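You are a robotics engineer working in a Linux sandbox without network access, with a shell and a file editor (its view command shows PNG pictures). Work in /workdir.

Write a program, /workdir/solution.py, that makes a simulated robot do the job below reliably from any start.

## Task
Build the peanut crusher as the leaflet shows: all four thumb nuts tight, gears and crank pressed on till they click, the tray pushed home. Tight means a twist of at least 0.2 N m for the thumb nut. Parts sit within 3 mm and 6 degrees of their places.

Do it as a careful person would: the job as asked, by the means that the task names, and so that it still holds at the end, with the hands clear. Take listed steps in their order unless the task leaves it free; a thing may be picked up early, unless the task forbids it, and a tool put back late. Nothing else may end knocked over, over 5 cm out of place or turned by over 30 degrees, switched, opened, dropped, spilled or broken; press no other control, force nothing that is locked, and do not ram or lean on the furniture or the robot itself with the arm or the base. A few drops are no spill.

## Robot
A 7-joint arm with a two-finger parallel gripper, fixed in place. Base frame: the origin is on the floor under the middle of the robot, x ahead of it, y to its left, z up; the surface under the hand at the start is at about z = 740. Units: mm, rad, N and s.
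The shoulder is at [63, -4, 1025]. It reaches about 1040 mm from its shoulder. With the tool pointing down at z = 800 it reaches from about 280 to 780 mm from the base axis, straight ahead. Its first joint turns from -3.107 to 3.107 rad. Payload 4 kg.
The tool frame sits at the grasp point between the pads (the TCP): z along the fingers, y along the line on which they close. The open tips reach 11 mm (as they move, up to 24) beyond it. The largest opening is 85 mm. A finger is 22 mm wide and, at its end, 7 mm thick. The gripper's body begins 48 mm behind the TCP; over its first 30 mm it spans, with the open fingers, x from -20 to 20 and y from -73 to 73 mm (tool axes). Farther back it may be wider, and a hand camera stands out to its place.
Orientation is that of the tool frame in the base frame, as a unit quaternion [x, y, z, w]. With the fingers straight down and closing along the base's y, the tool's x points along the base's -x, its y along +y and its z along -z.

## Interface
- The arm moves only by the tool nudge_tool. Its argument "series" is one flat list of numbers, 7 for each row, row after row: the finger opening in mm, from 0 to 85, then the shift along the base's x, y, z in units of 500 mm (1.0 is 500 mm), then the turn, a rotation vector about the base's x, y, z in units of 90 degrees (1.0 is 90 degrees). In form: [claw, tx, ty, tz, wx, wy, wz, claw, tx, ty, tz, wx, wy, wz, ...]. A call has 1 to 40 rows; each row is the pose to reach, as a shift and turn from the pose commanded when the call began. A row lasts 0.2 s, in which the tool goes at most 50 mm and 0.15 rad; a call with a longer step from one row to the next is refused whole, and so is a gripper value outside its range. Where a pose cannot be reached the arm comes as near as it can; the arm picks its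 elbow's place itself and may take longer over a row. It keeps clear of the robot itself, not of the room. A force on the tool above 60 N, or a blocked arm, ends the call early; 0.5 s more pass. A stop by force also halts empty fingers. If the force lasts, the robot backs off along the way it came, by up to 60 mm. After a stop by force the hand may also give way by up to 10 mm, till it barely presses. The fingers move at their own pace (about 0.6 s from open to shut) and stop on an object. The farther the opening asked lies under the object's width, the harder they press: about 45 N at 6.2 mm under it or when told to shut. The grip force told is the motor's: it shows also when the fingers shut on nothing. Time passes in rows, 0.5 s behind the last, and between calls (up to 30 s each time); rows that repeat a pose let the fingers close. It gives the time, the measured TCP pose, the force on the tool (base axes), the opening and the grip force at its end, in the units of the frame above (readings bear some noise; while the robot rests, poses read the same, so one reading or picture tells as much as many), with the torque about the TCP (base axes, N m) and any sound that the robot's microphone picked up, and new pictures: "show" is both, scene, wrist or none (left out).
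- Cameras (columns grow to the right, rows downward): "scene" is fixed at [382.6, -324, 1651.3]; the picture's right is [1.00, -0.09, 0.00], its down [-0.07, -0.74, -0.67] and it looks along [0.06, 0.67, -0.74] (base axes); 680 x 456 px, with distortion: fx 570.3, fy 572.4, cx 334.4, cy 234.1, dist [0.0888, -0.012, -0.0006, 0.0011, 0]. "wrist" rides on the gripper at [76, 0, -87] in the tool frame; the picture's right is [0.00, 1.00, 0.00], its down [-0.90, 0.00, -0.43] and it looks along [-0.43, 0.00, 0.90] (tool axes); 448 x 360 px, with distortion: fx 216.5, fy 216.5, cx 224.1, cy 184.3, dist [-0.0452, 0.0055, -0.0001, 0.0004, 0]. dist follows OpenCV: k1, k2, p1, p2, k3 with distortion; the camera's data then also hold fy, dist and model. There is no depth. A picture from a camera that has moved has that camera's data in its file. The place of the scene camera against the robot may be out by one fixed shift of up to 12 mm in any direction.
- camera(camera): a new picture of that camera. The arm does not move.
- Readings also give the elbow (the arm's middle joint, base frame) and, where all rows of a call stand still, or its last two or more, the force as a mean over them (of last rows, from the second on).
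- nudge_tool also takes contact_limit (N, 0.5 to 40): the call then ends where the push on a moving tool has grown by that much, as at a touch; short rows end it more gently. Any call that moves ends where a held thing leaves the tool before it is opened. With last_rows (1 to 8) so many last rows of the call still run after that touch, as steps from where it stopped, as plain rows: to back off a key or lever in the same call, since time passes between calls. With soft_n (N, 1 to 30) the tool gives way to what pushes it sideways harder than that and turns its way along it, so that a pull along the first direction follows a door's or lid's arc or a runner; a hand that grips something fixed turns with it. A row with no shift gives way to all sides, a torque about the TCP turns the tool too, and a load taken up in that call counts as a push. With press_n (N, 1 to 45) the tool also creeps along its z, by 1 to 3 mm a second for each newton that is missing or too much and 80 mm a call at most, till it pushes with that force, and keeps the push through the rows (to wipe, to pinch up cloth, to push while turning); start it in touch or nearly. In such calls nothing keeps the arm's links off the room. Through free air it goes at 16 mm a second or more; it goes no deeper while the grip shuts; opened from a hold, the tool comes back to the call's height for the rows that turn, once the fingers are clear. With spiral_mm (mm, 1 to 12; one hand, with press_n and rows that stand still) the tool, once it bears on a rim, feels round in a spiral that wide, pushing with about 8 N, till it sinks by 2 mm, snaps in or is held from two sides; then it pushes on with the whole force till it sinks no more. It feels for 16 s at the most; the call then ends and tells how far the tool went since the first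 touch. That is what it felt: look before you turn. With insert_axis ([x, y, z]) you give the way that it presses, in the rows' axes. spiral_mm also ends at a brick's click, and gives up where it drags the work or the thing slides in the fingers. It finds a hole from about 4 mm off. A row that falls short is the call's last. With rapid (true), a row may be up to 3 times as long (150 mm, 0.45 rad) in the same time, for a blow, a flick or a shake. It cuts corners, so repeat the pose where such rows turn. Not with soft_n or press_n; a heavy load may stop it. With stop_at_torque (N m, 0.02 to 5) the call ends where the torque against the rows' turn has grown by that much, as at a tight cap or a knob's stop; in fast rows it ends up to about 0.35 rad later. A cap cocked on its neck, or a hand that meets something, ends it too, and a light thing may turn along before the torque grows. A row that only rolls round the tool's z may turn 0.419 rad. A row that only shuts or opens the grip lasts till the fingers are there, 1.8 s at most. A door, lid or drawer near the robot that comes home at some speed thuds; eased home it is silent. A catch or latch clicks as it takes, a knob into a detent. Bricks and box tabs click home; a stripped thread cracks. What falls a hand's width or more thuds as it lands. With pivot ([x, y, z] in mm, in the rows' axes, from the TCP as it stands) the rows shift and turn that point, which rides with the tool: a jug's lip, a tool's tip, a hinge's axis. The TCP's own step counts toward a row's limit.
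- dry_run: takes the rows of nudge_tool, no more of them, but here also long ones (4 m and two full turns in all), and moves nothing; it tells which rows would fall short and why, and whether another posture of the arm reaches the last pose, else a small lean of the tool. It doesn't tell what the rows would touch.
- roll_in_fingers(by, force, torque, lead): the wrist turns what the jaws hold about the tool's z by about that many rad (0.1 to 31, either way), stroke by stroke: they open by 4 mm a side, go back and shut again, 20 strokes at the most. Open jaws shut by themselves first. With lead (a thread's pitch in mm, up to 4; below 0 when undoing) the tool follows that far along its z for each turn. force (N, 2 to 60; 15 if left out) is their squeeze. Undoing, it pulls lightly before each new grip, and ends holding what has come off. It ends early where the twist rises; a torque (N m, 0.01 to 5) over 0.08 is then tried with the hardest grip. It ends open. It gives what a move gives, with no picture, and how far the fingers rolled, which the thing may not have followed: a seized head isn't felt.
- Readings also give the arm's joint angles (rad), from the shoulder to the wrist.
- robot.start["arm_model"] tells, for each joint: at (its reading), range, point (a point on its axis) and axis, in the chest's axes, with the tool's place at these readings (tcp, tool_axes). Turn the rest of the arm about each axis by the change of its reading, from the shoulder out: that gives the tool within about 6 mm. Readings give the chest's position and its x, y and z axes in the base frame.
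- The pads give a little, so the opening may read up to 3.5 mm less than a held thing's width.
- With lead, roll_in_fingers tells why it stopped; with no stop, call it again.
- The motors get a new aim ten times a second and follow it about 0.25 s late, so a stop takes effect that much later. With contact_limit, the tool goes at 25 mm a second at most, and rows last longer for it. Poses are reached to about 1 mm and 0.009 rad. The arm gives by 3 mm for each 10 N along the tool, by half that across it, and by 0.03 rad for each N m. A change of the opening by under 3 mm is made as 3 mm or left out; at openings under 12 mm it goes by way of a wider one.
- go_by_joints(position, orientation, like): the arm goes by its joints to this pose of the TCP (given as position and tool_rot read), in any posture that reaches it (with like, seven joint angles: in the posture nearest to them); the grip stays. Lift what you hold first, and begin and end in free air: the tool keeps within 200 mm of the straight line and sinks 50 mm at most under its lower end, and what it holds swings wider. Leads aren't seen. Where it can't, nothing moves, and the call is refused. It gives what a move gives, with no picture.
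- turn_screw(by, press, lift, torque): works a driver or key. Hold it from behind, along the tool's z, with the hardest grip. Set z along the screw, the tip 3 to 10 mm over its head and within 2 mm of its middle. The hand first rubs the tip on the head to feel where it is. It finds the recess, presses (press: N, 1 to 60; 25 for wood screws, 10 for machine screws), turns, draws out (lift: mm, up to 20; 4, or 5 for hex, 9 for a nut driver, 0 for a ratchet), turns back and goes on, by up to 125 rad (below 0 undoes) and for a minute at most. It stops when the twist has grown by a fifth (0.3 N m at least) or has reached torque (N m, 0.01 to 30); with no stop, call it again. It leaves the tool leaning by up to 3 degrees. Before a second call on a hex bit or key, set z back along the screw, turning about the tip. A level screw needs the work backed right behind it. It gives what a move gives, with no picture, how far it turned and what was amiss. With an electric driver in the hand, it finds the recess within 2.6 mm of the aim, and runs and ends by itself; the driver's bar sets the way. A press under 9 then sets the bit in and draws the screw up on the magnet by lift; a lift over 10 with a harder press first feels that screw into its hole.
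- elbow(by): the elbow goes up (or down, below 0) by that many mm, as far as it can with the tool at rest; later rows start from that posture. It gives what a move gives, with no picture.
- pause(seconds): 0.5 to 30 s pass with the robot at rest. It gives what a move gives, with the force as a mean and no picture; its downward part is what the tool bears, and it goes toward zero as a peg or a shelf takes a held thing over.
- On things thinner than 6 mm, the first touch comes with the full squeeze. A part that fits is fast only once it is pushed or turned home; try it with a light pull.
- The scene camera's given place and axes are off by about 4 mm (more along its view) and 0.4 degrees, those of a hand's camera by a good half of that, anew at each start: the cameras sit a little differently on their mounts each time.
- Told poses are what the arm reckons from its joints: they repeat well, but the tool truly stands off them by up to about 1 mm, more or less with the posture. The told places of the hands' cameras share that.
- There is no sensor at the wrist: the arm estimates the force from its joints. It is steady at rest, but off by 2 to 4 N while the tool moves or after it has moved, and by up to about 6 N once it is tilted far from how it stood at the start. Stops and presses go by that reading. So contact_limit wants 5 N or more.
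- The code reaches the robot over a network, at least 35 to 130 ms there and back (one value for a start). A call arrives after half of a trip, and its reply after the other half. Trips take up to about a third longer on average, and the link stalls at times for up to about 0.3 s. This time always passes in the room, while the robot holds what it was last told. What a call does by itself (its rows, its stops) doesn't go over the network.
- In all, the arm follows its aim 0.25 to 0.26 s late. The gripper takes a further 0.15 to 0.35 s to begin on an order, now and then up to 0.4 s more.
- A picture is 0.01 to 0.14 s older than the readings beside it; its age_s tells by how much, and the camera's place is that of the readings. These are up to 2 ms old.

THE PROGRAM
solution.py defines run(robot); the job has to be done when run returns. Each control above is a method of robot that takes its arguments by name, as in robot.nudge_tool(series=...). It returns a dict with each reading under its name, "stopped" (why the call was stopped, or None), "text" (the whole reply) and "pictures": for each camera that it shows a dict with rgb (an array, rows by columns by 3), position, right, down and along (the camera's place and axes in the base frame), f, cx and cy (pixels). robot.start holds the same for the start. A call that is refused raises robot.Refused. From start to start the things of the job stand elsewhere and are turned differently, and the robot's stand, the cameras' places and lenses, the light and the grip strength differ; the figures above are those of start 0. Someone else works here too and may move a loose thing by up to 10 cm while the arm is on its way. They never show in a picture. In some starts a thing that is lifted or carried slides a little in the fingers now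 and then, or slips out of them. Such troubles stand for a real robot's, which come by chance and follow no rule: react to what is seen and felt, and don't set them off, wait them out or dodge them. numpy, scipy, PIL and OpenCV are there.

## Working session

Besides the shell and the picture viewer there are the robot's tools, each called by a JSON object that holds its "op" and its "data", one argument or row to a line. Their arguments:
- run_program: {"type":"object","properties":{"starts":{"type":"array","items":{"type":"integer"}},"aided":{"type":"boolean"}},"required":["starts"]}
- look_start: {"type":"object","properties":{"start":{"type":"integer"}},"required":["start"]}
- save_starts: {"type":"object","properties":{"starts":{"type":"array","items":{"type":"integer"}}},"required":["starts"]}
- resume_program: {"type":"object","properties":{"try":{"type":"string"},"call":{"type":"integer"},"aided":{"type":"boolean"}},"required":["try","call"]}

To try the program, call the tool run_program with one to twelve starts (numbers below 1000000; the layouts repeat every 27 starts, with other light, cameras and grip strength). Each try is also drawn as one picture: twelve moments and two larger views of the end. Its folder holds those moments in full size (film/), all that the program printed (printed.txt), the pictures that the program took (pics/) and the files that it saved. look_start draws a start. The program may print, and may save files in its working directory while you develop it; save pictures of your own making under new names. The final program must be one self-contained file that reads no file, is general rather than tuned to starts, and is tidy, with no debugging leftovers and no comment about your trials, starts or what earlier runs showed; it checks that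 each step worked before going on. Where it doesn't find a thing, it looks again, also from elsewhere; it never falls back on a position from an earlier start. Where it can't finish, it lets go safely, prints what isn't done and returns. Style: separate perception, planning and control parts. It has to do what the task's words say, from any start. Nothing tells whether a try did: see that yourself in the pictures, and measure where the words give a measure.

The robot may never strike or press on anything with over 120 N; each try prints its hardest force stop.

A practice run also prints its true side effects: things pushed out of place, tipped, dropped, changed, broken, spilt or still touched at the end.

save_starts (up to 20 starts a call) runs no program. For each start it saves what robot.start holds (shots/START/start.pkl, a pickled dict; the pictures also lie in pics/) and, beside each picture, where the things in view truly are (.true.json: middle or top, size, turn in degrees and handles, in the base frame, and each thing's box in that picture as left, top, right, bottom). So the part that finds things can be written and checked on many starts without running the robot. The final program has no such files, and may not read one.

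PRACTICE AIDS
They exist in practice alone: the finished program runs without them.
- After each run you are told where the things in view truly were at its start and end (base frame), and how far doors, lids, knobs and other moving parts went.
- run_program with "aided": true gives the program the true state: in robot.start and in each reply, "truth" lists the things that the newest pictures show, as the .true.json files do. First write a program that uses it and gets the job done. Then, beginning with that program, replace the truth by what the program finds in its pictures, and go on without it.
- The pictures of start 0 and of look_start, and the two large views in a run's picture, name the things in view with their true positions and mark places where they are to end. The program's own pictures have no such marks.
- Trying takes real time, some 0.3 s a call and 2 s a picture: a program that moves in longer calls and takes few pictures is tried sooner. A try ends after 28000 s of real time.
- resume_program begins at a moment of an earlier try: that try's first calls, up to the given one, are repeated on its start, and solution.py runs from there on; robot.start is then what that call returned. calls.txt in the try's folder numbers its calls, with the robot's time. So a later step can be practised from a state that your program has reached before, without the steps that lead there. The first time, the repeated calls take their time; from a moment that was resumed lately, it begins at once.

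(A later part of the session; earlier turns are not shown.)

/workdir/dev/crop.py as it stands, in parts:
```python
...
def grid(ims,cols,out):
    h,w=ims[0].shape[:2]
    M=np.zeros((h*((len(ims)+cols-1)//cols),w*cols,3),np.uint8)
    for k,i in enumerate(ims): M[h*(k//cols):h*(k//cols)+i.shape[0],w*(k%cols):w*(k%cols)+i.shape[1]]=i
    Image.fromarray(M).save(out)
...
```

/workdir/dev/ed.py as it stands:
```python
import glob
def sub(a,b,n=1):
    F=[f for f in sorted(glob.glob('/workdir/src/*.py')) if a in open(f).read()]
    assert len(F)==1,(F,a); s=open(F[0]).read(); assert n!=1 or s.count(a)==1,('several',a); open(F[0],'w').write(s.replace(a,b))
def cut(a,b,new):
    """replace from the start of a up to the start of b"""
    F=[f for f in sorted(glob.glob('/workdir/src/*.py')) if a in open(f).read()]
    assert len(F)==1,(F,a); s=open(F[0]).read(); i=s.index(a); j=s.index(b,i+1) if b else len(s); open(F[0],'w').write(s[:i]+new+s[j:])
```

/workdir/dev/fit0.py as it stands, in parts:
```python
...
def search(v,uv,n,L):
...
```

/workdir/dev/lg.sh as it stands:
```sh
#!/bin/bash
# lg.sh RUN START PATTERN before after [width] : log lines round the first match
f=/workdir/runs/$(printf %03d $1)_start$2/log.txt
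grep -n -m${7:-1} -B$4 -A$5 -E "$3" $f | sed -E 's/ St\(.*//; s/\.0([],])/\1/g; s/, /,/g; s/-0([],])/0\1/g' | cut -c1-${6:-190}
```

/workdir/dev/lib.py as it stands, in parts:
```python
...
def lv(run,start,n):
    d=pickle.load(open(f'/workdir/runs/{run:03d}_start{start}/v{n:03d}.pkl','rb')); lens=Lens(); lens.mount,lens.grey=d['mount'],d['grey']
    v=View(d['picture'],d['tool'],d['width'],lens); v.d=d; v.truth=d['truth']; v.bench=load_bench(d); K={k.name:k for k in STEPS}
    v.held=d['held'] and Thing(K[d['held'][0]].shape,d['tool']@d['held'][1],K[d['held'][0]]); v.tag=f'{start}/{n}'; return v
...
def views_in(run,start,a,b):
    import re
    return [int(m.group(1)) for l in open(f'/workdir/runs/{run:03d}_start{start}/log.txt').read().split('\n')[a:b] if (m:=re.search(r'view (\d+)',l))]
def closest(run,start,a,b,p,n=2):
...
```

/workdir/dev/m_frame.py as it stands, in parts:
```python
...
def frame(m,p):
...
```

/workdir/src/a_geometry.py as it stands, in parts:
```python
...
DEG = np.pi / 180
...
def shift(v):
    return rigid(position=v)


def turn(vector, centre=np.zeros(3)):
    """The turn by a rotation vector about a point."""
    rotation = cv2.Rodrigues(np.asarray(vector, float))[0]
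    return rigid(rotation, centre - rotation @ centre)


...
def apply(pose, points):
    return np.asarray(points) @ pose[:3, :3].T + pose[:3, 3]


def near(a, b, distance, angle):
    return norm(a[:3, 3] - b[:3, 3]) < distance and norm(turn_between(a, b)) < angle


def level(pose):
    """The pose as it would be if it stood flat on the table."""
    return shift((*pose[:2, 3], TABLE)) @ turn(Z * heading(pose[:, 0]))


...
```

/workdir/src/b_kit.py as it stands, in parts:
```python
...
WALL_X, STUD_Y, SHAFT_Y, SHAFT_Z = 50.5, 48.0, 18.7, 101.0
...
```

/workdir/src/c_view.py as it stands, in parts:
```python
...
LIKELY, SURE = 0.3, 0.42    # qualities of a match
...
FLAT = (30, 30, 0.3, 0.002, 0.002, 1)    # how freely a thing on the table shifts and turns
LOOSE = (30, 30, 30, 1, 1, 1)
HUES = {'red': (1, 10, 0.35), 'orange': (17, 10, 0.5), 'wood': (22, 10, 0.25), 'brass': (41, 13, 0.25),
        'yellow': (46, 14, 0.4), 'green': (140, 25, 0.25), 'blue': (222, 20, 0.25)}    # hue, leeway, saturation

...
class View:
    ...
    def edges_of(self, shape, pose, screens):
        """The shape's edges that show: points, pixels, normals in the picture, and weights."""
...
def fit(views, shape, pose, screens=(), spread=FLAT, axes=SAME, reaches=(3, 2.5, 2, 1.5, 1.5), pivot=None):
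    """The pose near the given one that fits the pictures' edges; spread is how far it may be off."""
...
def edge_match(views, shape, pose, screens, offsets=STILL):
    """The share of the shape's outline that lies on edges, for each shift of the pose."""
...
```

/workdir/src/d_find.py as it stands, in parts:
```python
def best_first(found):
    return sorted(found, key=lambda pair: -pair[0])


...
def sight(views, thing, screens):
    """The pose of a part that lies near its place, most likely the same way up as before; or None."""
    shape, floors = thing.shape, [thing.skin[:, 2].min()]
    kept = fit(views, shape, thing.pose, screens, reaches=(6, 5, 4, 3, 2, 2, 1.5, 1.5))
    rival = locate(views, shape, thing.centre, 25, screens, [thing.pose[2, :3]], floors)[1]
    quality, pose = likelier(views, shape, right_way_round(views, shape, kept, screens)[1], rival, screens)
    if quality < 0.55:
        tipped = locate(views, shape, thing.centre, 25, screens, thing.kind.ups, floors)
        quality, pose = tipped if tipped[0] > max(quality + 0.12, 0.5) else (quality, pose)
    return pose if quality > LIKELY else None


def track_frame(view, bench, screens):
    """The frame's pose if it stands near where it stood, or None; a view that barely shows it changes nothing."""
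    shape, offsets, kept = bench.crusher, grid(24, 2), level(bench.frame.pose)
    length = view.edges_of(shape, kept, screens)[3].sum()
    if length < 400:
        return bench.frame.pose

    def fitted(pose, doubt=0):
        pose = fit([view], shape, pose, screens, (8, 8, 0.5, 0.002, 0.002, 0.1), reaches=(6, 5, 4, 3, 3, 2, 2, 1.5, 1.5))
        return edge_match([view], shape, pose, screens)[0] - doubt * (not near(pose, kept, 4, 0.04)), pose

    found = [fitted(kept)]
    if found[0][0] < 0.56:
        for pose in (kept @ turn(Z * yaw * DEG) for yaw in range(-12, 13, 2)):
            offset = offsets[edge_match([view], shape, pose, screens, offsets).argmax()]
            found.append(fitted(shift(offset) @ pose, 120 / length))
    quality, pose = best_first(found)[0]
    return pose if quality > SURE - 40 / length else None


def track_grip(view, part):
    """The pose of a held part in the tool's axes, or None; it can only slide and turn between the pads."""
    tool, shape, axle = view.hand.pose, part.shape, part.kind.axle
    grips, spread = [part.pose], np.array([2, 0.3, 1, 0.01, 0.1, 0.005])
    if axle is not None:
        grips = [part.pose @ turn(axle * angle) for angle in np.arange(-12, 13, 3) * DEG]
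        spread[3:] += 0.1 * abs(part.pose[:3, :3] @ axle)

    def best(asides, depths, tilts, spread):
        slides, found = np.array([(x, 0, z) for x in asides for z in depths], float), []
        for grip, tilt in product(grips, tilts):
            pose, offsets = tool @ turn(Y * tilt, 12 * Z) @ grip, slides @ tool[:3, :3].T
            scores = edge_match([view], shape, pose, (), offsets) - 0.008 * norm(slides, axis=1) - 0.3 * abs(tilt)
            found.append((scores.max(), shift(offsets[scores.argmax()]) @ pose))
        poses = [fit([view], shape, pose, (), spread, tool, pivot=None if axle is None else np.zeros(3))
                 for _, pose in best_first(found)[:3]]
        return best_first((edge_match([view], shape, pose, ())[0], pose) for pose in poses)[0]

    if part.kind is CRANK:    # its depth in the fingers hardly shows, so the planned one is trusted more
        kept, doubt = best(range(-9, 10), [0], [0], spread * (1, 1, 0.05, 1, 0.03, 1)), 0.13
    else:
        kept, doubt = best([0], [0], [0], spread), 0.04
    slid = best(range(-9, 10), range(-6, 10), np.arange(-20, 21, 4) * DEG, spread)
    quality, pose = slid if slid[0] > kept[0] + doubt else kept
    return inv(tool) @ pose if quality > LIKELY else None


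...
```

```bash
cd /workdir/dev; ./lg.sh 30 138 "> fit crank" 0 48 210; echo; ./lg.sh 30 142 "> fit crank" 0 40 210
```

```text
650:> fit crank [80,-18.7,101,0,0,0]
651- > take crank@[523,-277,750.1,58.8,0,0]
652-   #372 t1384 4r o38 d[0,0,0] err[-0.3,-0.1,0.1]  p[612.7,-214.6,842.1] F[-2.9,2.5,3.1] w37.7 q[-1,1.6,-0.4,0.8,-0.9,1.7,1.2]
653-   #373 t1386 2r o38 d[-0.2,-0.1,6.4] err[-0.1,0,-0.1]  p[612.6,-214.6,848.4] F[-3.7,1.5,1.9] w37.7 q[-1,1.5,-0.4,0.8,-0.9,1.7,1.2]
654-   #374 t1388 JOINTS err[0.3,0.3,-0.2] dq0.15  p[609,-172.8,917.2] F[-1.8,1.4,1.1] w37.7 q[-1,1.3,-0.5,0.9,-0.6,1.6,0.5]
655-   #375 t1391 JOINTS err[0.1,-0.5,0.5] dq0.18  p[587.2,-163.2,916.2] F[-1.9,1,1.4] w37.7 q[-0.8,1.1,-0.4,1,-0.5,1.6,-0.1]
656-   #376 t1394 JOINTS err[0,0.3,0.8] dq0.19  p[562.1,-185.3,895.1] F[-0.2,-0.5,1.3] w37.7 q[-0.8,0.9,-0.4,1.1,-0.2,1.4,-0.7]
657-   #377 t1397 JOINTS err[0.2,-0.5,0.3] dq0.02  p[533,-261.2,838.7] F[-1.3,0.1,0.6] w37.7 q[-0.5,0.7,0,1.5,0,0.9,-1.6]
658-   view 66
659-   < sight [523.1,-276.6,750.1,59.2,0,0] (0.6s) q 0.71 moved [-0.2,0.3,0] 
660-  < approach Move(crank@[523.1,-276.6,750.1,59.2,0,0]
661-  > close_on crank@[523.1,-276.6,750.1,59.2,0,0]
662-   #379 t1399 3r o38 d[0,0.5,-40] err[0,0.2,0.1]  p[532.8,-260.1,798.5] F[-0.5,-0.9,1.9] w37.7 q[-0.5,0.8,0,1.5,0,0.9,-1.6]
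663-   #380 t1401 5r o38 d[0,0,-30] err[0.5,-0.1,-0.3] {'contact_limit': 10} p[533.3,-260.4,768.1] F[-0.6,1,1.7] w37.7 q[-0.5,0.9,0,1.5,0,0.8,-1.6]
664-   #381 t1403 4r o13 d[0,0,0] err[0.3,-0.2,0]  p[533.2,-260.5,768.3] F[-0.7,0.6,1.7] w19.9 q[-0.5,0.9,0,1.5,0,0.8,-1.6]
665-  < close_on True (0.0s) 
666-  #382 t1404 4r o13 d[-0.2,0.1,30.1] err[0.5,-0.3,0.7]  p[533.3,-260.6,799.1] F[0.6,0,0.6] w19.9 q[-0.5,0.8,0,1.5,0,0.9,-1.6]
667- < take Move(crank@[523.1,-276.6,750.1,59.2,0,0]
668- > insert
669-  #383 t1408 15r o13 d[36.2,48.3,30.4] err[0.1,0.7,0.2]  p[569.2,-211.4,829.2] F[-0.1,-0.8,-1.2] w19.9 q[-0.6,0.8,-0.4,1.4,0.4,1,-0.3]
670-  #384 t1411 15r o13 d[27.8,52.3,76.9] err[-0.3,0,-0.3]  p[596.6,-159.6,905.7] F[-0.6,0.3,-0.3] w19.9 q[-0.7,0.9,-0.8,1.3,0.6,1.3,1]
671-  #385 t1413 3r o13 d[0.1,0,-46.6] err[-0.5,0.3,-0.6]  p[596.4,-159.3,858.7] F[-0.6,-2,-1.1] w19.9 q[-0.7,0.9,-0.8,1.3,0.7,1.2,1]
672-   view 67
673-   < track_grip [18.1,0.2,17.6,-180,6.3,179.8] (0.1s) q 0.65 slid [-0.97,0.21,-0.65] [0.2,-6.3,0]
674-   < track_frame [666,-48.6,741.1,-113.2,0,0] (5.7s) q 0.52 TRUE [665,-49,805] yaw -113.0 err [1.1,0.5,1.6]
675-  < aim
676-  #387 t1420 2r o13 d[5.4,10.1,-1.6] err[0.1,-0.1,-0.1]  p[602.4,-149.5,857.5] F[-1.4,0.4,0.8] w19.9 q[-0.8,0.9,-0.9,1.3,0.6,1.1,1]
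677-  #388 t1422 7r o13 d[8.2,19.3,0] err[-2.7,-5.9,0.8] {'contact_limit': 8} p[607.8,-136,858.4] F[1.1,-1.5,0.6] w19.9 q[-0.7,0.9,-0.9,1.3,0.6,1.1,1] STOP stopped in row 7: the force on the tool changed by as 
678-  #389 t1424 4r o38 d[0,0,0] err[-0.3,-1,-0.3]  p[607.5,-137,858.1] F[-0.2,-1.5,0.4] w37.7 q[-0.7,0.9,-0.9,1.3,0.6,1.1,1]
679-  #390 t1426 5r o38 d[-3.5,-7.6,69.4] err[0,-0.5,0.4]  p[604.3,-144.3,928.1] F[-0.4,-1.1,1.5] w37.7 q[-0.7,0.9,-0.9,1.2,0.6,1.3,1.1]
680- > confirm crank@[615.9,-117.9,842.9,-113.2,-0.2,0]
681-  view 68
682-  < track_frame [665.4,-48.4,740.6,-113.3,0,0] (1.0s) q 0.61 TRUE [665,-49,805] yaw -113.0 err [0.4,0.7,1.1]
683-  < seat_in_view None (0.2s) 
684-  #392 t1430 4r o85 d[0,0,0] err[-0.1,-0.4,-0.2]  p[604.2,-144.3,927.6] F[-0.4,-1,1.6] w84.7 q[-0.7,0.9,-0.9,1.2,0.6,1.3,1.1]
685-  #393 t1432 JOINTS err[0.9,-0.1,0.3] dq0.04  p[608.3,-142.6,928] F[0.4,0,-0.6] w84.7 q[-0.5,0.8,-0.5,1.1,0.3,1.4,1.2]
686-  #394 t1434 JOINTS err[-0.1,0.2,0.7] dq0.07  p[638.4,-140.5,935.8] F[-0.3,-0.2,-0.1] w84.7 q[-0.2,0.8,0.1,1.1,-0.1,1.3,1.3]
687-  view 69
688-  < track_frame [665.4,-48.4,740.5,-113.3,0,0.1] (1.0s) q 0.67 TRUE [665,-49,805] yaw -113.0 err [0.3,0.6,1]
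689-  < seat_in_view None (0.3s) 
690-  #396 t1444 JOINTS err[-0.1,0.1,0] dq0.08  p[630.8,-159.2,934.9] F[1,0.8,2.6] w84.7 q[-0.3,0.8,0,1.1,0,1.3,-1.3]
691-  view 70
692-  < track_frame [665.1,-47.7,740.4,-113.2,0,0.1] (1.0s) q 0.68 TRUE [665,-49,805] yaw -113.0 err [0,1.4,0.9]
693-  < seat_in_view None (0.2s) 
694- ! confirm Setback the crank is not at its seat
695-! fit Setback the crank is not at its seat
696-> search crank
697- #398 t1447 2r o85 d[-0.1,0.1,0] err[0,0,0]  p[630.8,-159.2,934.9] F[0.9,0.7,2.5] w84.7 q[-0.3,0.8,0,1.1,0,1.3,-1.3]
698- #399 t1455 JOINTS err[0.3,-0.2,0] dq0.08  p[666.6,-91.8,950.8] F[0.7,-0.9,0.4] w84.7 q[-0.1,0.8,0.1,0.9,0,1.4,1.2]

579:> fit crank [80,-18.7,101,0,0,0]
580- > take crank@[556.7,26.4,750.1,-38.8,0,0]
581-   #338 t1322 4r o38 d[0,0,0] err[-0.1,0.3,-0.3]  p[532.9,39.2,840.3] F[1,-0.2,-4.3] w38.4 q[-0.7,1.3,-0.1,2.1,-1.7,1.5,-0.7]
582-   #339 t1323 2r o38 d[-0.1,0.2,19.7] err[0.2,-0.2,-0.2]  p[533.1,39,860] F[1.2,0,-6.2] w38.4 q[-0.7,1.2,-0.1,2.2,-1.7,1.5,-0.8]
583-   #340 t1324 JOINTS err[0.3,0.1,0.3] dq0.16  p[511.8,82,908.3] F[-0.3,-2.4,-4.3] w38.4 q[-0.6,1.1,-0.1,2.2,-1.6,1.5,-0.8]
584-   #341 t1328 JOINTS err[0,-0.5,-0.3] dq0.07  p[425.7,74,814.1] F[-1.7,-0.5,-2.8] w38.4 q[-0.2,0.8,0,1.7,-0.5,1.1,-0.8]
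585-   #342 t1330 JOINTS err[0.9,0.6,-0.1] dq0.09  p[572.4,15.1,871.2] F[-2.4,-0.6,-3.1] w38.4 q[0,0.6,0,1.5,0,1,-0.7]
586-   #343 t1332 3r o38 d[-0.2,-0.1,-32.8] err[0.4,-0.6,-0.2]  p[571.9,13.9,838.3] F[-0.9,0.6,-2] w38.4 q[0,0.7,0,1.6,0,0.9,-0.7]
587-   view 63
588-   < sight [558.7,29,750.2,-42.8,0,0] (2.6s) q 0.51 moved [2.3,-0.1,0.1] 
589-  < approach Move(crank@[558.7,29,750.2,-42.8,0,0]
590-  > close_on crank@[558.7,29,750.2,-42.8,0,0]
591-   #345 t1335 3r o38 d[1,1.7,-39.9] err[-0.2,0.4,-0.2]  p[572.4,16.5,798.3] F[-1.6,-1.2,-1.8] w38.4 q[0,0.8,0,1.6,0,0.8,-0.7]
592-   #346 t1337 5r o38 d[0,-0.1,-30] err[-0.8,0.3,0] {'contact_limit': 10} p[571.8,16.4,768.5] F[-1.2,0.8,-0.2] w38.4 q[0,0.8,0,1.6,0,0.7,-0.7]
593-   #347 t1340 4r o13 d[0,0,0] err[-0.1,0.4,0.5]  p[572.3,16.5,769] F[-1.8,1.5,-1.6] w20.1 q[0,0.8,0,1.6,0,0.7,-0.7]
594-  < close_on True (0.0s) 
595-  #348 t1341 3r o13 d[0.2,-0.1,29.9] err[-0.3,-0.8,0.3]  p[572.3,15.3,798.8] F[-1.2,-0.6,-4.1] w20.1 q[0,0.8,0,1.6,0,0.8,-0.7]
596- < take Move(crank@[558.7,29,750.2,-42.8,0,0]
597- > insert
598-  #349 t1342 5r o13 d[-0.2,-0.6,106.9] err[0.1,0,0.7]  p[572.4,15.3,906.2] F[-1.4,0.2,-4.3] w20.1 q[0.1,0.6,0,1.5,0,1.1,-0.7]
599-  #350 t1346 15r o13 d[-33.7,81.5,1.5] err[-0.3,0.2,-0.4]  p[538.3,97,906.7] F[0.1,-1.1,-2.8] w20.1 q[0.5,0.6,0.5,1.6,-0.3,1,-2.3]
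600-  #351 t1347 3r o13 d[0.1,0,-47.7] err[0,-0.3,0]  p[538.6,96.5,859.3] F[-1.2,-0.4,-2.8] w20.1 q[0.5,0.6,0.4,1.6,-0.3,0.9,-2.3]
601-   view 64
602-   < track_grip [-21.7,0,20.5,-0.2,6,-178.9] (0.1s) q 0.59 slid [-3.17,-0.04,1.69] [1.1,6,-0.2]
603-   < track_frame [640.8,174.5,739.3,-134.4,0,0] (0.5s) q 0.58 TRUE [641,174,805] yaw -136.0 err [-0.2,0.4,-0.2]
604-  < aim
605-  #353 t1349 2r o13 d[3.8,3.6,-1] err[0.4,0.3,0.1]  p[542.8,100.7,858.4] F[-0.7,-0.1,-4.1] w20.1 q[0.4,0.6,0.4,1.7,-0.4,0.8,-2.2]
606-  #354 t1351 7r o13 d[14.6,14.9,0] err[-0.2,-0.2,0.7] {'contact_limit': 8} p[556.9,115.2,859] F[-4.1,-3.7,-2.5] w20.1 q[0.4,0.6,0.4,1.6,-0.4,0.9,-2.2]
607-  #355 t1353 4r o38 d[0,0,0] err[-0.2,-0.2,-0.6]  p[556.9,115.1,857.9] F[-2.2,-1.9,-2.6] w38.1 q[0.4,0.6,0.3,1.7,-0.4,0.9,-2.2]
608-  #356 t1355 5r o38 d[-4.1,-6.4,69.2] err[0.2,-0.1,0.1]  p[553.2,108.8,927.6] F[-1.8,-0.3,-3.6] w38.1 q[0.4,0.5,0.4,1.6,-0.3,1,-2.3]
609- > confirm crank@[573.3,132.2,840.7,-134.5,-0.3,0.1]
610-  view 65
611-  < track_frame [642.8,173.9,740.4,-135.6,0,0] (1.0s) q 0.63 TRUE [641,174,805] yaw -136.0 err [1.7,-0.1,0.9]
612-  < seat_in_view None (0.2s) 
613-  #358 t1359 4r o85 d[0,0,0] err[0.1,-0.1,-0.2]  p[553.1,108.8,927.3] F[-1.7,-0.5,-3.6] w85.2 q[0.4,0.5,0.4,1.6,-0.3,1,-2.3]
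614-  #359 t1370 JOINTS err[-0.1,0,0.7] dq0.08  p[575,103.5,935.6] F[-1.8,-0.4,-1.6] w85.2 q[0.1,0.6,-0.1,1.4,0,1.2,1.3]
615-  view 66
616-  < track_frame [641.9,174.2,740.8,-135.5,0,-0.1] (0.9s) q 0.63 TRUE [641,174,805] yaw -136.0 err [1,0.1,1.3]
617-  < seat_in_view None (0.3s) 
618-  #361 t1380 JOINTS err[-0.1,-0.4,0.1] dq0.08  p[577.3,83.6,935.4] F[0.1,-0.6,-3.1] w85.2 q[0.2,0.6,0.1,1.4,-0.1,1.2,-1.2]
619-  view 67
```

```bash
cd /workdir/dev; python3 - <<'EOF'
from ed import *
cut('def track_frame(view, bench, screens):','def track_grip','''def track_frame(views, bench, screens):
    """The frame's pose if it stands near where it stood, or None; views that barely show it change nothing."""
    shape, offsets, kept = bench.crusher, grid(24, 2), level(bench.frame.pose)
    length = sum(view.edges_of(shape, kept, screens)[3].sum() for view in views)
    if length < 400:
        return bench.frame.pose

    def fitted(pose, doubt=0):
        pose = fit(views, shape, pose, screens, (8, 8, 0.5, 0.002, 0.002, 0.1), reaches=(6, 5, 4, 3, 3, 2, 2, 1.5, 1.5))
        return edge_match(views, shape, pose, screens)[0] - doubt * (not near(pose, kept, 4, 0.04)), pose

    found = [fitted(kept)]
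    if found[0][0] < 0.56:
        for pose in (kept @ turn(Z * yaw * DEG) for yaw in range(-12, 13, 2)):
            offset = offsets[edge_match(views, shape, pose, screens, offsets).argmax()]
            found.append(fitted(shift(offset) @ pose, 120 / length))
    quality, pose = best_first(found)[0]
    return pose if quality > SURE - 40 / length else None


''')
EOF
cat > tc.py <<'EOF'
exec(open('lib.py').read())
import re
C=[(28,128,63),(28,129,63),(28,130,70),(28,132,65),(28,133,71),(30,137,61),(30,138,67),(30,138,76),(30,139,74),(30,140,59),(30,141,78),(30,142,64),(30,142,75),(30,143,65),(30,144,98),(30,145,66),(30,146,109),(30,147,63),(30,148,68)]
tip=np.array([94,-SHAFT_Y,SHAFT_Z])
for r,s,n in C:
    a,b=lv(r,s,n),lv(r,s,n+1)
    L=open(f'/workdir/runs/{r:03d}_start{s}/log.txt').read()
    k=L.index('> fit hopper'); k=L.index('> insert',k); m=int(re.search(r'view (\d+)',L[k:]).group(1))
    ref=lv(r,s,m+1).bench.frame.pose
    out=[]
    for V in([],[a],[b],[a,b]):
        p=track_frame(V,a.bench,[a.held]) if V else a.bench.frame.pose
        out.append(None if p is None else apply(inv(ref),apply(p,tip))-tip)
    print((r,s,n),*out,[int(v.edges_of(a.bench.crusher,ref,[a.held])[3].sum()) for v in(a,b)],'%.1f'%(a.hand.pose[:3,0]@ref[:3,0]),flush=True)
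EOF
timeout 550 python3 tc.py
```

```text
(28, 128, 63) [ 0.6   0.74 -1.1 ] [-0.58 -0.83  0.97] [-0.    0.85 -0.18] [-0.06  0.85  0.05] [1177, 1714] -1.0
(28, 129, 63) [-0.03  7.27 -0.13] [-0.03  7.27 -0.13] [-1.31  8.06  0.76] [-0.95  8.8  -0.02] [407, 1188] 1.0
(28, 130, 70) [ 1.18 -1.03  0.6 ] [-0.48  0.53  1.03] [ 0.27 -0.04  0.32] [-0.34 -0.05  1.1 ] [1116, 1484] -1.0
(28, 132, 65) [ 2.29  0.4  -0.38] [ 2.29  0.4  -0.38] [0.65 1.26 0.68] [1.28 1.56 0.33] [335, 1026] 1.0
(28, 133, 71) [ 1.47  1.73 -0.17] [ 1.47  1.73 -0.17] [-0.62  1.39  0.24] [-0.1   1.29  0.39] [347, 1214] 1.0
(30, 137, 61) [ 0.32 -0.08 -0.9 ] [ 0.32 -0.08 -0.9 ] [-1.53  0.36  0.28] [-0.46  0.83  0.69] [375, 1393] 1.0
(30, 138, 67) [ 1.91 -0.9   0.1 ] [-0.32  0.23  1.29] [-0.28 -0.82  0.7 ] [-0.34 -0.32  1.51] [1137, 1598] -1.0
(30, 138, 76) [-0.71 -1.17  0.56] [-1.84 -0.82  0.31] [-1.19 -0.35  0.15] [-1.4  -0.75  0.12] [418, 1169] 1.0
(30, 139, 74) [ 1.25  0.63 -0.16] [ 1.25  0.63 -0.16] [-1.06  1.3   0.13] [-0.22  1.68  0.4 ] [359, 1053] 1.0
(30, 140, 59) [0.98 1.   0.11] [0.98 1.   0.11] [-1.34  1.42  0.37] [-0.35  1.45  0.31] [352, 1178] 1.0
(30, 141, 78) [ 1.66 -0.38 -0.76] [-1.68 -0.34  1.2 ] [0.23 0.65 0.42] [-1.6  -0.37  1.35] [1119, 1729] -1.0
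(30, 142, 64) [ 0.17  0.32 -0.87] [ 0.17  0.32 -0.87] [-1.25  0.05  0.26] [0.35 0.17 1.19] [353, 1304] 1.0
(30, 142, 75) [-0.86 -0.55  0.37] [-0.86 -0.55  0.37] [-0.64 -0.24  0.29] [-0.19 -0.53  0.37] [377, 1242] 1.0
(30, 143, 65) [ 1.39 -0.23 -0.72] [-0.23  0.32  0.43] [-0.19 -0.38 -0.12] [-0.22  0.16  0.47] [1149, 1879] -1.0
(30, 144, 98) [ 0.33  0.21 -0.95] [ 0.33  0.21 -0.95] [-0.82  0.7   0.12] [-0.36  1.35  0.26] [366, 1187] 1.0
(30, 145, 66) [ 0.87  0.49 -0.82] [-0.2  -0.6   0.83] [-0.01 -0.01  0.05] [-0.26 -0.27  0.96] [1160, 1722] -1.0
(30, 146, 109) [-0.55  1.2   0.54] [-0.55  1.2   0.54] [-0.47 -0.19 -0.18] [-0.36 -0.02 -0.21] [379, 1193] 1.0
(30, 147, 63) [-0.13 -0.57 -0.49] [-1.54  0.71  0.78] [-0.98 -0.16  0.76] [-1.4   0.23  1.45] [1135, 1582] -1.0
(30, 148, 68) [ 1.03  0.32 -0.03] [ 1.03  0.32 -0.03] [-0.66  0.6  -0.02] [0.01 1.32 0.09] [360, 1152] 1.0
```

```bash
cd /workdir/dev; python3 - <<'EOF'
from ed import *
cut('def track_frame(views, bench, screens):','def track_grip','''def track_frame(view, bench, screens):
    """The frame's pose if it stands near where it stood, or None; a view that barely shows it changes nothing."""
    shape, offsets, kept = bench.crusher, grid(24, 2), level(bench.frame.pose)
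    length = view.edges_of(shape, kept, screens)[3].sum()
    if length < 400:
        return bench.frame.pose

    def fitted(pose, doubt=0):
        pose = fit([view], shape, pose, screens, (8, 8, 0.5, 0.002, 0.002, 0.1), reaches=WIDE_REACHES)
        return edge_match([view], shape, pose, screens)[0] - doubt * (not near(pose, kept, 4, 0.04)), pose

    found = [fitted(kept)]
    if found[0][0] < 0.56:
        for pose in (kept @ turn(Z * yaw * DEG) for yaw in range(-12, 13, 2)):
            offset = offsets[edge_match([view], shape, pose, screens, offsets).argmax()]
            found.append(fitted(shift(offset) @ pose, 120 / length))
    quality, pose = best_first(found)[0]
    return pose if quality > SURE - 40 / length else None


''')
sub('''LOOSE = (30, 30, 30, 1, 1, 1)
''','''LOOSE = (30, 30, 30, 1, 1, 1)
WIDE_REACHES = (6, 5, 4, 3, 3, 2, 2, 1.5, 1.5)    # how many pixels away a fit seeks edges, step by step
''')
sub("reaches=(6, 5, 4, 3, 2, 2, 1.5, 1.5))","reaches=WIDE_REACHES)")
EOF
for s in 137 139 140 141 143 144 145 146 147 148; do echo == $s; awk '/> fit small white/,/> fit hopper/' ../runs/030_start$s/log.txt | grep -E "contact_limit': [68]|spiral|HEARD|> press|> fit" | sed -E 's/ q\[[^]]*\]//; s/ p\[[^]]*\]//; s/, /,/g; s/STOP.*/STOP/' | cut -c1-150; done | head -150
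```

```text
== 137
> fit small white gear [72.5,-18.7,101.0,0.0,90.0,0.0]
  #284 t1216 10r o21 d[24.7,23.9,-0.0] err[0.3,-0.3,0.6] {'contact_limit': 8} F[-1.9,0.0,4.3] w27.9
 > press small white gear@[574.5,114.3,840.2,134.0,-78.0,-90.1]
  #292 t1228 6r o15 d[12.9,12.5,-0.1] err[-3.1,-3.7,-0.0] {'contact_limit': 6} F[-2.8,0.6,3.8] w15.3 STOP
  #294 t1230 3r o15 d[-0.1,0.1,-0.1] err[-0.0,-0.4,0.2] {'rapid': False} F[-2.0,0.7,3.6] w15.3 HEARD snap
> fit large blue gear [72.5,18.7,101.0,0.0,90.0,0.0]
  #317 t1269 6r o36 d[12.7,12.0,-0.1] err[-0.7,-1.1,1.0] {'contact_limit': 8} F[-4.6,-2.6,5.9] w42.8
 > press large blue gear@[601.8,89.5,840.2,-45.9,58.1,90.1]
  #325 t1282 6r o15 d[12.9,12.6,0.0] err[-3.4,-4.6,0.0] {'contact_limit': 6} F[-3.7,0.2,3.7] w14.3 STOP
  #327 t1284 3r o15 d[0.0,-0.0,0.1] err[11.1,11.5,-0.4] {'rapid': False} F[-2.1,-0.2,2.8] w14.3 HEARD snap STOP
> fit crank [80.0,-18.7,101.0,0.0,0.0,0.0]
  #345 t1315 7r o13 d[15.1,14.7,-0.1] err[-0.4,-1.0,1.5] {'contact_limit': 8} F[-2.8,-1.4,3.3] w20.1 HEARD snap
> fit hopper [0.0,0.0,121.0,0.0,0.0,0.0]
== 139
> fit small white gear [72.5,-18.7,101.0,0.0,90.0,0.0]
  #321 t1392 10r o21 d[22.7,25.9,-0.1] err[-7.7,-9.7,0.7] {'contact_limit': 8} F[-5.2,2.3,1.1] w28.5 STOP
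  #322 t1411 3r o21 d[0.0,0.0,0.0] err[10.7,6.9,-0.1] {'press_n': 11,'spiral_mm': 4} F[-9.6,-3.8,1.8] w28.1
 > press small white gear@[440.1,38.2,840.7,-40.6,-22.0,90.0]
  #330 t1425 6r o15 d[11.7,13.6,0.0] err[-2.7,-3.7,-0.4] {'contact_limit': 6} F[-4.8,1.1,1.4] w15.2 STOP
  #332 t1427 3r o15 d[-0.0,-0.0,-0.1] err[0.3,0.3,0.4] {'rapid': False} F[-4.2,0.3,2.0] w15.2 HEARD snap
> fit large blue gear [72.5,18.7,101.0,0.0,90.0,0.0]
 #361 t1474 8r o36 d[-0.1,0.1,-34.2] err[-0.2,0.5,3.6] {'contact_limit': 6} F[-3.4,0.3,1.2] w42.1 STOP
> fit large blue gear [72.5,18.7,101.0,0.0,90.0,0.0]
  #378 t1502 6r o36 d[11.4,13.3,-0.0] err[-0.5,-0.8,0.5] {'contact_limit': 8} F[-6.3,-3.0,0.4] w41.7
 > press large blue gear@[469.6,16.2,840.9,139.0,57.9,-90.0]
  #386 t1516 6r o15 d[11.9,13.5,-0.0] err[-3.1,-4.0,0.2] {'contact_limit': 6} F[-5.7,0.2,-0.1] w14.4 STOP
  #388 t1518 3r o15 d[-0.1,-0.1,-0.1] err[-0.5,0.9,0.2] {'rapid': False} F[-3.5,2.1,0.6] w14.4 HEARD snap
> fit crank [80.0,-18.7,101.0,0.0,0.0,0.0]
  #404 t1548 7r o13 d[13.7,15.9,0.0] err[-9.6,-11.5,-0.6] {'contact_limit': 8} F[-2.7,-1.2,-1.9] w19.9 STOP
  #405 t1555 3r o13 d[0.0,0.0,0.0] err[9.4,12.0,3.1] {'press_n': 11,'spiral_mm': 4} F[-5.0,-2.9,-1.7] w19.5 HEARD snap STOP
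> fit hopper [0.0,0.0,121.0,0.0,0.0,0.0]
== 140
> fit small white gear [72.5,-18.7,101.0,0.0,90.0,0.0]
  #264 t1190 10r o21 d[2.5,34.4,-0.1] err[0.1,-1.0,0.6] {'contact_limit': 8} F[1.5,-1.8,-1.6] w28.1
 > press small white gear@[538.8,191.1,841.2,-4.3,-18.0,90.0]
  #272 t1202 6r o15 d[1.4,17.8,0.1] err[-0.1,-4.4,0.0] {'contact_limit': 6} F[1.3,-0.9,-2.5] w15.2 STOP
  #274 t1204 3r o15 d[0.0,0.0,-0.1] err[-0.0,0.2,-0.7] {'rapid': False} F[1.8,2.2,-2.7] w15.2 HEARD snap
> fit large blue gear [72.5,18.7,101.0,0.0,90.0,0.0]
  #293 t1235 6r o36 d[1.3,17.5,0.0] err[0.2,-1.4,1.0] {'contact_limit': 8} F[1.2,-3.6,0.1] w41.9
 > press large blue gear@[575.7,189.4,841.1,-4.2,-10.0,90.0]
  #301 t1248 6r o15 d[1.3,17.9,-0.0] err[0.7,-5.4,0.3] {'contact_limit': 6} F[1.9,-2.2,-2.4] w14.9 STOP
  #303 t1250 3r o15 d[0.1,-0.1,-0.1] err[-0.7,0.3,-0.5] {'rapid': False} F[1.8,2.0,-2.9] w14.9 HEARD snap
> fit crank [80.0,-18.7,101.0,0.0,0.0,0.0]
  #320 t1278 7r o13 d[1.4,20.9,0.0] err[-0.7,-14.0,0.2] {'contact_limit': 8} F[0.7,1.1,-0.9] w20.1 STOP
  #321 t1291 3r o13 d[0.0,0.0,0.0] err[2.7,16.1,3.6] {'press_n': 11,'spiral_mm': 4} F[-0.3,-1.0,0.1] w19.1 HEARD snap STOP
> fit hopper [0.0,0.0,121.0,0.0,0.0,0.0]
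== 141
> fit small white gear [72.5,-18.7,101.0,0.0,90.0,0.0]
  #358 t1429 10r o21 d[27.7,20.5,-0.0] err[-8.8,-7.4,0.9] {'contact_limit': 8} F[-0.6,6.3,11.3] w28.7 STOP
  #359 t1448 3r o21 d[0.0,0.0,0.0] err[10.5,5.6,1.5] {'press_n': 11,'spiral_mm': 4} F[-7.4,1.8,9.1] w28.7
 > press small white gear@[573.2,55.0,840.1,-53.5,14.0,90.0]
  #367 t1462 6r o15 d[14.5,10.6,-0.0] err[-3.6,-2.5,0.0] {'contact_limit': 6} F[-1.9,5.0,9.4] w14.5 STOP
  #369 t1464 3r o15 d[-0.1,0.0,-0.0] err[0.4,0.0,-0.1] {'rapid': False} F[1.1,7.0,8.8] w14.5 HEARD snap
> fit large blue gear [72.5,18.7,101.0,0.0,90.0,0.0]
  #392 t1503 6r o36 d[14.1,10.4,0.0] err[-8.3,-5.8,-0.3] {'contact_limit': 8} F[0.3,6.7,9.1] w41.7 STOP
  #393 t1509 3r o36 d[0.0,0.0,0.0] err[10.8,4.6,2.4] {'press_n': 11,'spiral_mm': 4} F[-2.3,6.1,9.6] w41.7 STOP
 > press large blue gear@[598.0,26.8,840.2,127.1,-66.0,-90.1]
  #402 t1523 6r o15 d[14.2,11.1,-0.0] err[-3.9,-2.2,0.5] {'contact_limit': 6} F[-0.2,5.5,10.1] w15.1 STOP
  #404 t1525 3r o15 d[-0.1,-0.0,-0.0] err[0.5,0.4,-0.2] {'rapid': False} F[2.0,6.2,10.7] w15.1 HEARD snap
> fit crank [80.0,-18.7,101.0,0.0,0.0,0.0]
   #422 t1554 9r o0 d[0.2,0.8,-34.4] err[0.3,-0.0,6.5] {'contact_limit': 6} F[0.5,1.3,3.8] w6.0 STOP
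  #438 t1588 7r o13 d[16.7,12.6,0.0] err[-3.6,-2.6,-0.2] {'contact_limit': 8} F[-6.3,-4.5,2.4] w20.1 HEARD snap
> fit hopper [0.0,0.0,121.0,0.0,0.0,0.0]
== 143
> fit small white gear [72.5,-18.7,101.0,0.0,90.0,0.0]
  #299 t1259 10r o21 d[-6.2,33.9,-0.1] err[0.6,-0.7,0.6] {'contact_limit': 8} F[1.1,-2.3,1.6] w28.0
 > press small white gear@[561.8,236.7,840.6,-169.8,42.0,-90.0]
  #307 t1272 6r o15 d[-3.2,17.6,0.0] err[1.3,-4.1,-0.3] {'contact_limit': 6} F[1.0,-0.6,-2.5] w15.3 STOP
  #309 t1274 3r o15 d[0.1,0.0,0.0] err[-0.8,0.9,-0.1] {'rapid': False} F[1.2,1.3,-3.7] w15.3 HEARD snap
> fit large blue gear [72.5,18.7,101.0,0.0,90.0,0.0]
  #327 t1304 6r o36 d[-3.1,17.2,-0.0] err[0.4,-0.3,0.3] {'contact_limit': 8} F[-1.0,-0.9,-2.6] w42.4
 > press large blue gear@[598.8,244.7,840.8,-169.6,42.0,-90.0]
  #335 t1318 6r o15 d[-3.3,17.6,-0.0] err[1.3,-4.2,0.2] {'contact_limit': 6} F[0.5,0.1,-1.6] w14.8 STOP
  #337 t1320 3r o15 d[-0.0,-0.1,-0.1] err[-0.3,0.2,-0.1] {'rapid': False} F[1.2,2.5,-1.7] w14.8 HEARD snap
> fit crank [80.0,-18.7,101.0,0.0,0.0,0.0]
   #354 t1349 9r o12 d[0.4,0.6,-33.9] err[0.2,0.0,5.1] {'contact_limit': 6} F[-0.4,0.9,0.2] w18.8 STOP
  #370 t1389 7r o13 d[-4.0,20.6,-0.1] err[1.0,-3.7,0.2] {'contact_limit': 8} F[1.0,-5.4,0.6] w20.0 HEARD snap
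> fit hopper [0.0,0.0,121.0,0.0,0.0,0.0]
== 144
> fit small white gear [72.5,-18.7,101.0,0.0,90.0,0.0]
   #440 t1666 9r o0 d[-0.1,0.2,-35.6] err[0.0,0.3,5.8] {'contact_limit': 6} F[-0.2,-0.5,-1.0] w2.8 STOP
   #453 t1688 9r o0 d[0.7,-0.0,-35.1] err[-0.4,0.3,6.7] {'contact_limit': 6} F[0.0,-1.1,0.0] w2.8 STOP
  #473 t1729 10r o21 d[14.9,31.2,-0.1] err[-0.6,-0.5,0.6] {'contact_limit': 8} F[-0.6,-0.4,-1.6] w28.4
 > press small white gear@[518.7,133.1,840.6,-25.8,-6.0,90.0]
  #481 t1742 6r o15 d[7.9,16.2,-0.0] err[-1.6,-3.9,0.6] {'contact_limit': 6} F[-0.5,2.2,-1.8] w15.2 STOP
  #483 t1744 3r o15 d[-0.1,-0.0,0.1] err[0.2,0.3,-0.2] {'rapid': False} F[1.0,2.5,-1.7] w15.2 HEARD snap
> fit large blue gear [72.5,18.7,101.0,0.0,90.0,0.0]
  #505 t1783 6r o36 d[7.4,15.8,-0.1] err[-0.0,-1.0,0.9] {'contact_limit': 8} F[0.0,0.1,1.0] w42.0
 > press large blue gear@[552.7,118.6,840.2,-25.2,22.1,90.1]
  #513 t1796 6r o15 d[7.7,16.3,0.1] err[-2.3,-4.2,0.2] {'contact_limit': 6} F[-0.4,1.4,-1.8] w14.8 STOP
  #515 t1798 3r o15 d[-0.1,-0.0,0.0] err[0.3,0.1,-0.8] {'rapid': False} F[1.4,3.5,-1.0] w14.8 HEARD snap
> fit crank [80.0,-18.7,101.0,0.0,0.0,0.0]
  #531 t1826 7r o13 d[8.7,19.0,0.1] err[-3.2,-8.4,0.9] {'contact_limit': 8} F[-0.5,-1.9,-0.1] w20.0 STOP
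  #532 t1836 3r o13 d[0.0,0.0,0.0] err[3.8,6.7,5.7] {'press_n': 11,'spiral_mm': 4} F[-0.7,-0.9,-3.7] w20.0 HEARD snap STOP
> fit hopper [0.0,0.0,121.0,0.0,0.0,0.0]
== 145
> fit small white gear [72.5,-18.7,101.0,0.0,90.0,0.0]
  #285 t1206 10r o21 d[4.7,34.2,0.1] err[-0.8,-12.3,0.5] {'contact_limit': 8} F[0.8,-2.2,1.2] w28.1 STOP
  #286 t1209 3r o21 d[0.0,0.0,0.0] err[1.1,12.1,1.0] {'press_n': 11,'spiral_mm': 4} F[0.6,-1.4,-1.5] w28.1 STOP
 > press small white gear@[573.0,138.8,840.1,172.0,25.9,-90.0]
  #294 t1222 6r o15 d[2.4,17.7,0.0] err[-0.4,-4.9,0.3] {'contact_limit': 6} F[0.8,-0.5,-2.3] w14.9 STOP
  #296 t1224 3r o15 d[0.0,-0.0,-0.0] err[-0.3,0.2,-0.1] {'rapid': False} F[-0.5,-0.4,-2.7] w14.9 HEARD snap
> fit large blue gear [72.5,18.7,101.0,0.0,90.0,0.0]
> fit large blue gear [72.5,18.7,101.0,0.0,90.0,0.0]
  #329 t1293 6r o36 d[2.2,17.3,0.1] err[0.5,-1.0,1.2] {'contact_limit': 8} F[1.1,-2.1,2.0] w41.6
 > press large blue gear@[609.4,135.5,840.2,-7.5,-73.9,90.2]
  #337 t1306 6r o15 d[2.3,17.8,0.2] err[-0.1,-5.8,-0.2] {'contact_limit': 6} F[2.2,-0.3,-1.5] w15.2 STOP
  #339 t1308 3r o15 d[0.2,-0.0,0.1] err[-0.3,0.7,0.0] {'rapid': False} F[0.6,2.3,-1.4] w15.2 HEARD snap
> fit crank [80.0,-18.7,101.0,0.0,0.0,0.0]
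  #357 t1342 7r o13 d[3.1,20.8,-0.1] err[-2.9,-17.5,0.1] {'contact_limit': 8} F[-0.6,-0.4,-2.9] w20.1 STOP
  #358 t1346 3r o13 d[0.0,0.0,0.0] err[3.9,14.2,-1.5] {'press_n': 11,'spiral_mm': 4} F[-1.6,-3.8,-1.3] w20.1 HEARD snap STOP
> fit hopper [0.0,0.0,121.0,0.0,0.0,0.0]
== 146
> fit small white gear [72.5,-18.7,101.0,0.0,90.0,0.0]
  #675 t2095 10r o21 d[31.2,14.7,0.0] err[-0.3,-0.3,0.7] {'contact_limit': 8} F[-1.4,3.5,9.0] w28.0
 > press small white gear@[433.2,-121.4,841.8,115.5,-53.9,-89.9]
  #683 t2108 6r o15 d[16.2,7.7,0.1] err[-4.7,-2.3,-0.2] {'contact_limit': 6} F[-0.5,4.3,5.2] w15.2 STOP
  #685 t2110 3r o15 d[-0.0,0.0,-0.1] err[0.1,0.0,-0.2] {'rapid': False} F[0.4,4.1,4.5] w15.2 HEARD snap
> fit large blue gear [72.5,18.7,101.0,0.0,90.0,0.0]
  #706 t2145 6r o36 d[15.9,7.4,0.0] err[-8.3,-4.2,1.1] {'contact_limit': 8} F[1.3,6.2,7.2] w42.8 STOP
  #707 t2163 3r o36 d[0.0,0.0,0.0] err[9.9,1.9,5.8] {'press_n': 11,'spiral_mm': 4} F[-7.1,2.9,3.6] w42.8
 > press large blue gear@[452.1,-153.8,841.4,-64.2,-54.1,90.0]
  #715 t2176 6r o15 d[16.1,7.9,-0.0] err[-4.6,-3.7,-0.2] {'contact_limit': 6} F[-0.6,6.4,3.2] w14.8 STOP
  #717 t2178 3r o15 d[-0.1,-0.1,-0.1] err[0.8,0.7,-0.0] {'rapid': False} F[2.8,6.1,3.5] w14.8 HEARD snap
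> fit crank [80.0,-18.7,101.0,0.0,0.0,0.0]
   #734 t2204 9r o0 d[-0.5,0.1,-30.3] err[0.2,0.0,1.0] {'contact_limit': 6} F[-1.5,1.7,4.4] w6.0
  #750 t2238 7r o13 d[18.8,9.3,-0.0] err[-1.7,-0.5,0.6] {'contact_limit': 8} F[-6.8,0.5,1.6] w20.0 HEARD snap
> fit hopper [0.0,0.0,121.0,0.0,0.0,0.0]
== 147
> fit small white gear [72.5,-18.7,101.0,0.0,90.0,0.0]
  #281 t1242 10r o21 d[15.2,30.9,-0.1] err[-0.3,-0.5,0.9] {'contact_limit': 8} F[-0.7,-1.0,4.5] w28.9
 > press small white gear@[577.1,84.5,840.4,153.9,-54.1,-90.0]
  #289 t1256 6r o15 d[7.9,16.1,-0.1] err[-2.1,-4.3,-0.3] {'contact_limit': 6} F[-1.2,0.9,2.6] w14.9 STOP
  #291 t1258 3r o15 d[-0.1,0.1,0.1] err[0.3,-0.0,-0.3] {'rapid': False} F[-0.7,0.7,1.7] w14.9 HEARD snap
> fit large blue gear [72.5,18.7,101.0,0.0,90.0,0.0]
  #311 t1293 6r o36 d[7.9,15.5,0.0] err[0.4,-0.8,0.8] {'contact_limit': 8} F[-1.6,-1.8,5.8] w41.3
 > press large blue gear@[610.4,70.3,840.6,-26.5,-57.9,90.1]
  #319 t1306 6r o15 d[8.0,16.1,-0.0] err[-1.7,-5.1,0.7] {'contact_limit': 6} F[-0.6,-0.2,3.7] w14.3 STOP
  #321 t1308 3r o15 d[0.0,-0.1,-0.0] err[-0.4,0.2,0.2] {'rapid': False} F[-0.4,1.2,1.9] w14.3 HEARD snap
> fit crank [80.0,-18.7,101.0,0.0,0.0,0.0]
   #345 t1352 9r o0 d[-0.4,-0.7,-35.5] err[0.0,0.1,6.3] {'contact_limit': 6} F[0.1,1.8,2.4] w5.9 STOP
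  #361 t1389 7r o13 d[9.2,18.8,-0.1] err[-7.4,-13.9,-0.0] {'contact_limit': 8} F[0.3,0.3,0.9] w20.0 STOP
  #362 t1392 3r o13 d[0.0,0.0,0.0] err[6.5,11.5,1.8] {'press_n': 11,'spiral_mm': 4} F[-0.7,-1.4,0.4] w20.0 HEARD snap STOP
> fit hopper [0.0,0.0,121.0,0.0,0.0,0.0]
== 148
> fit small white gear [72.5,-18.7,101.0,0.0,90.0,0.0]
> fit small white gear [72.5,-18.7,101.0,0.0,90.0,0.0]
   #302 t1252 8r o21 d[0.3,0.2,-33.9] err[0.4,0.0,4.1] {'contact_limit': 6} F[-0.3,0.6,2.2] w28.0 STOP
  #320 t1281 10r o21 d[2.6,34.3,0.0] err[-0.1,-0.3,-0.1] {'contact_limit': 8} F[-1.1,-2.0,2.8] w28.8
```

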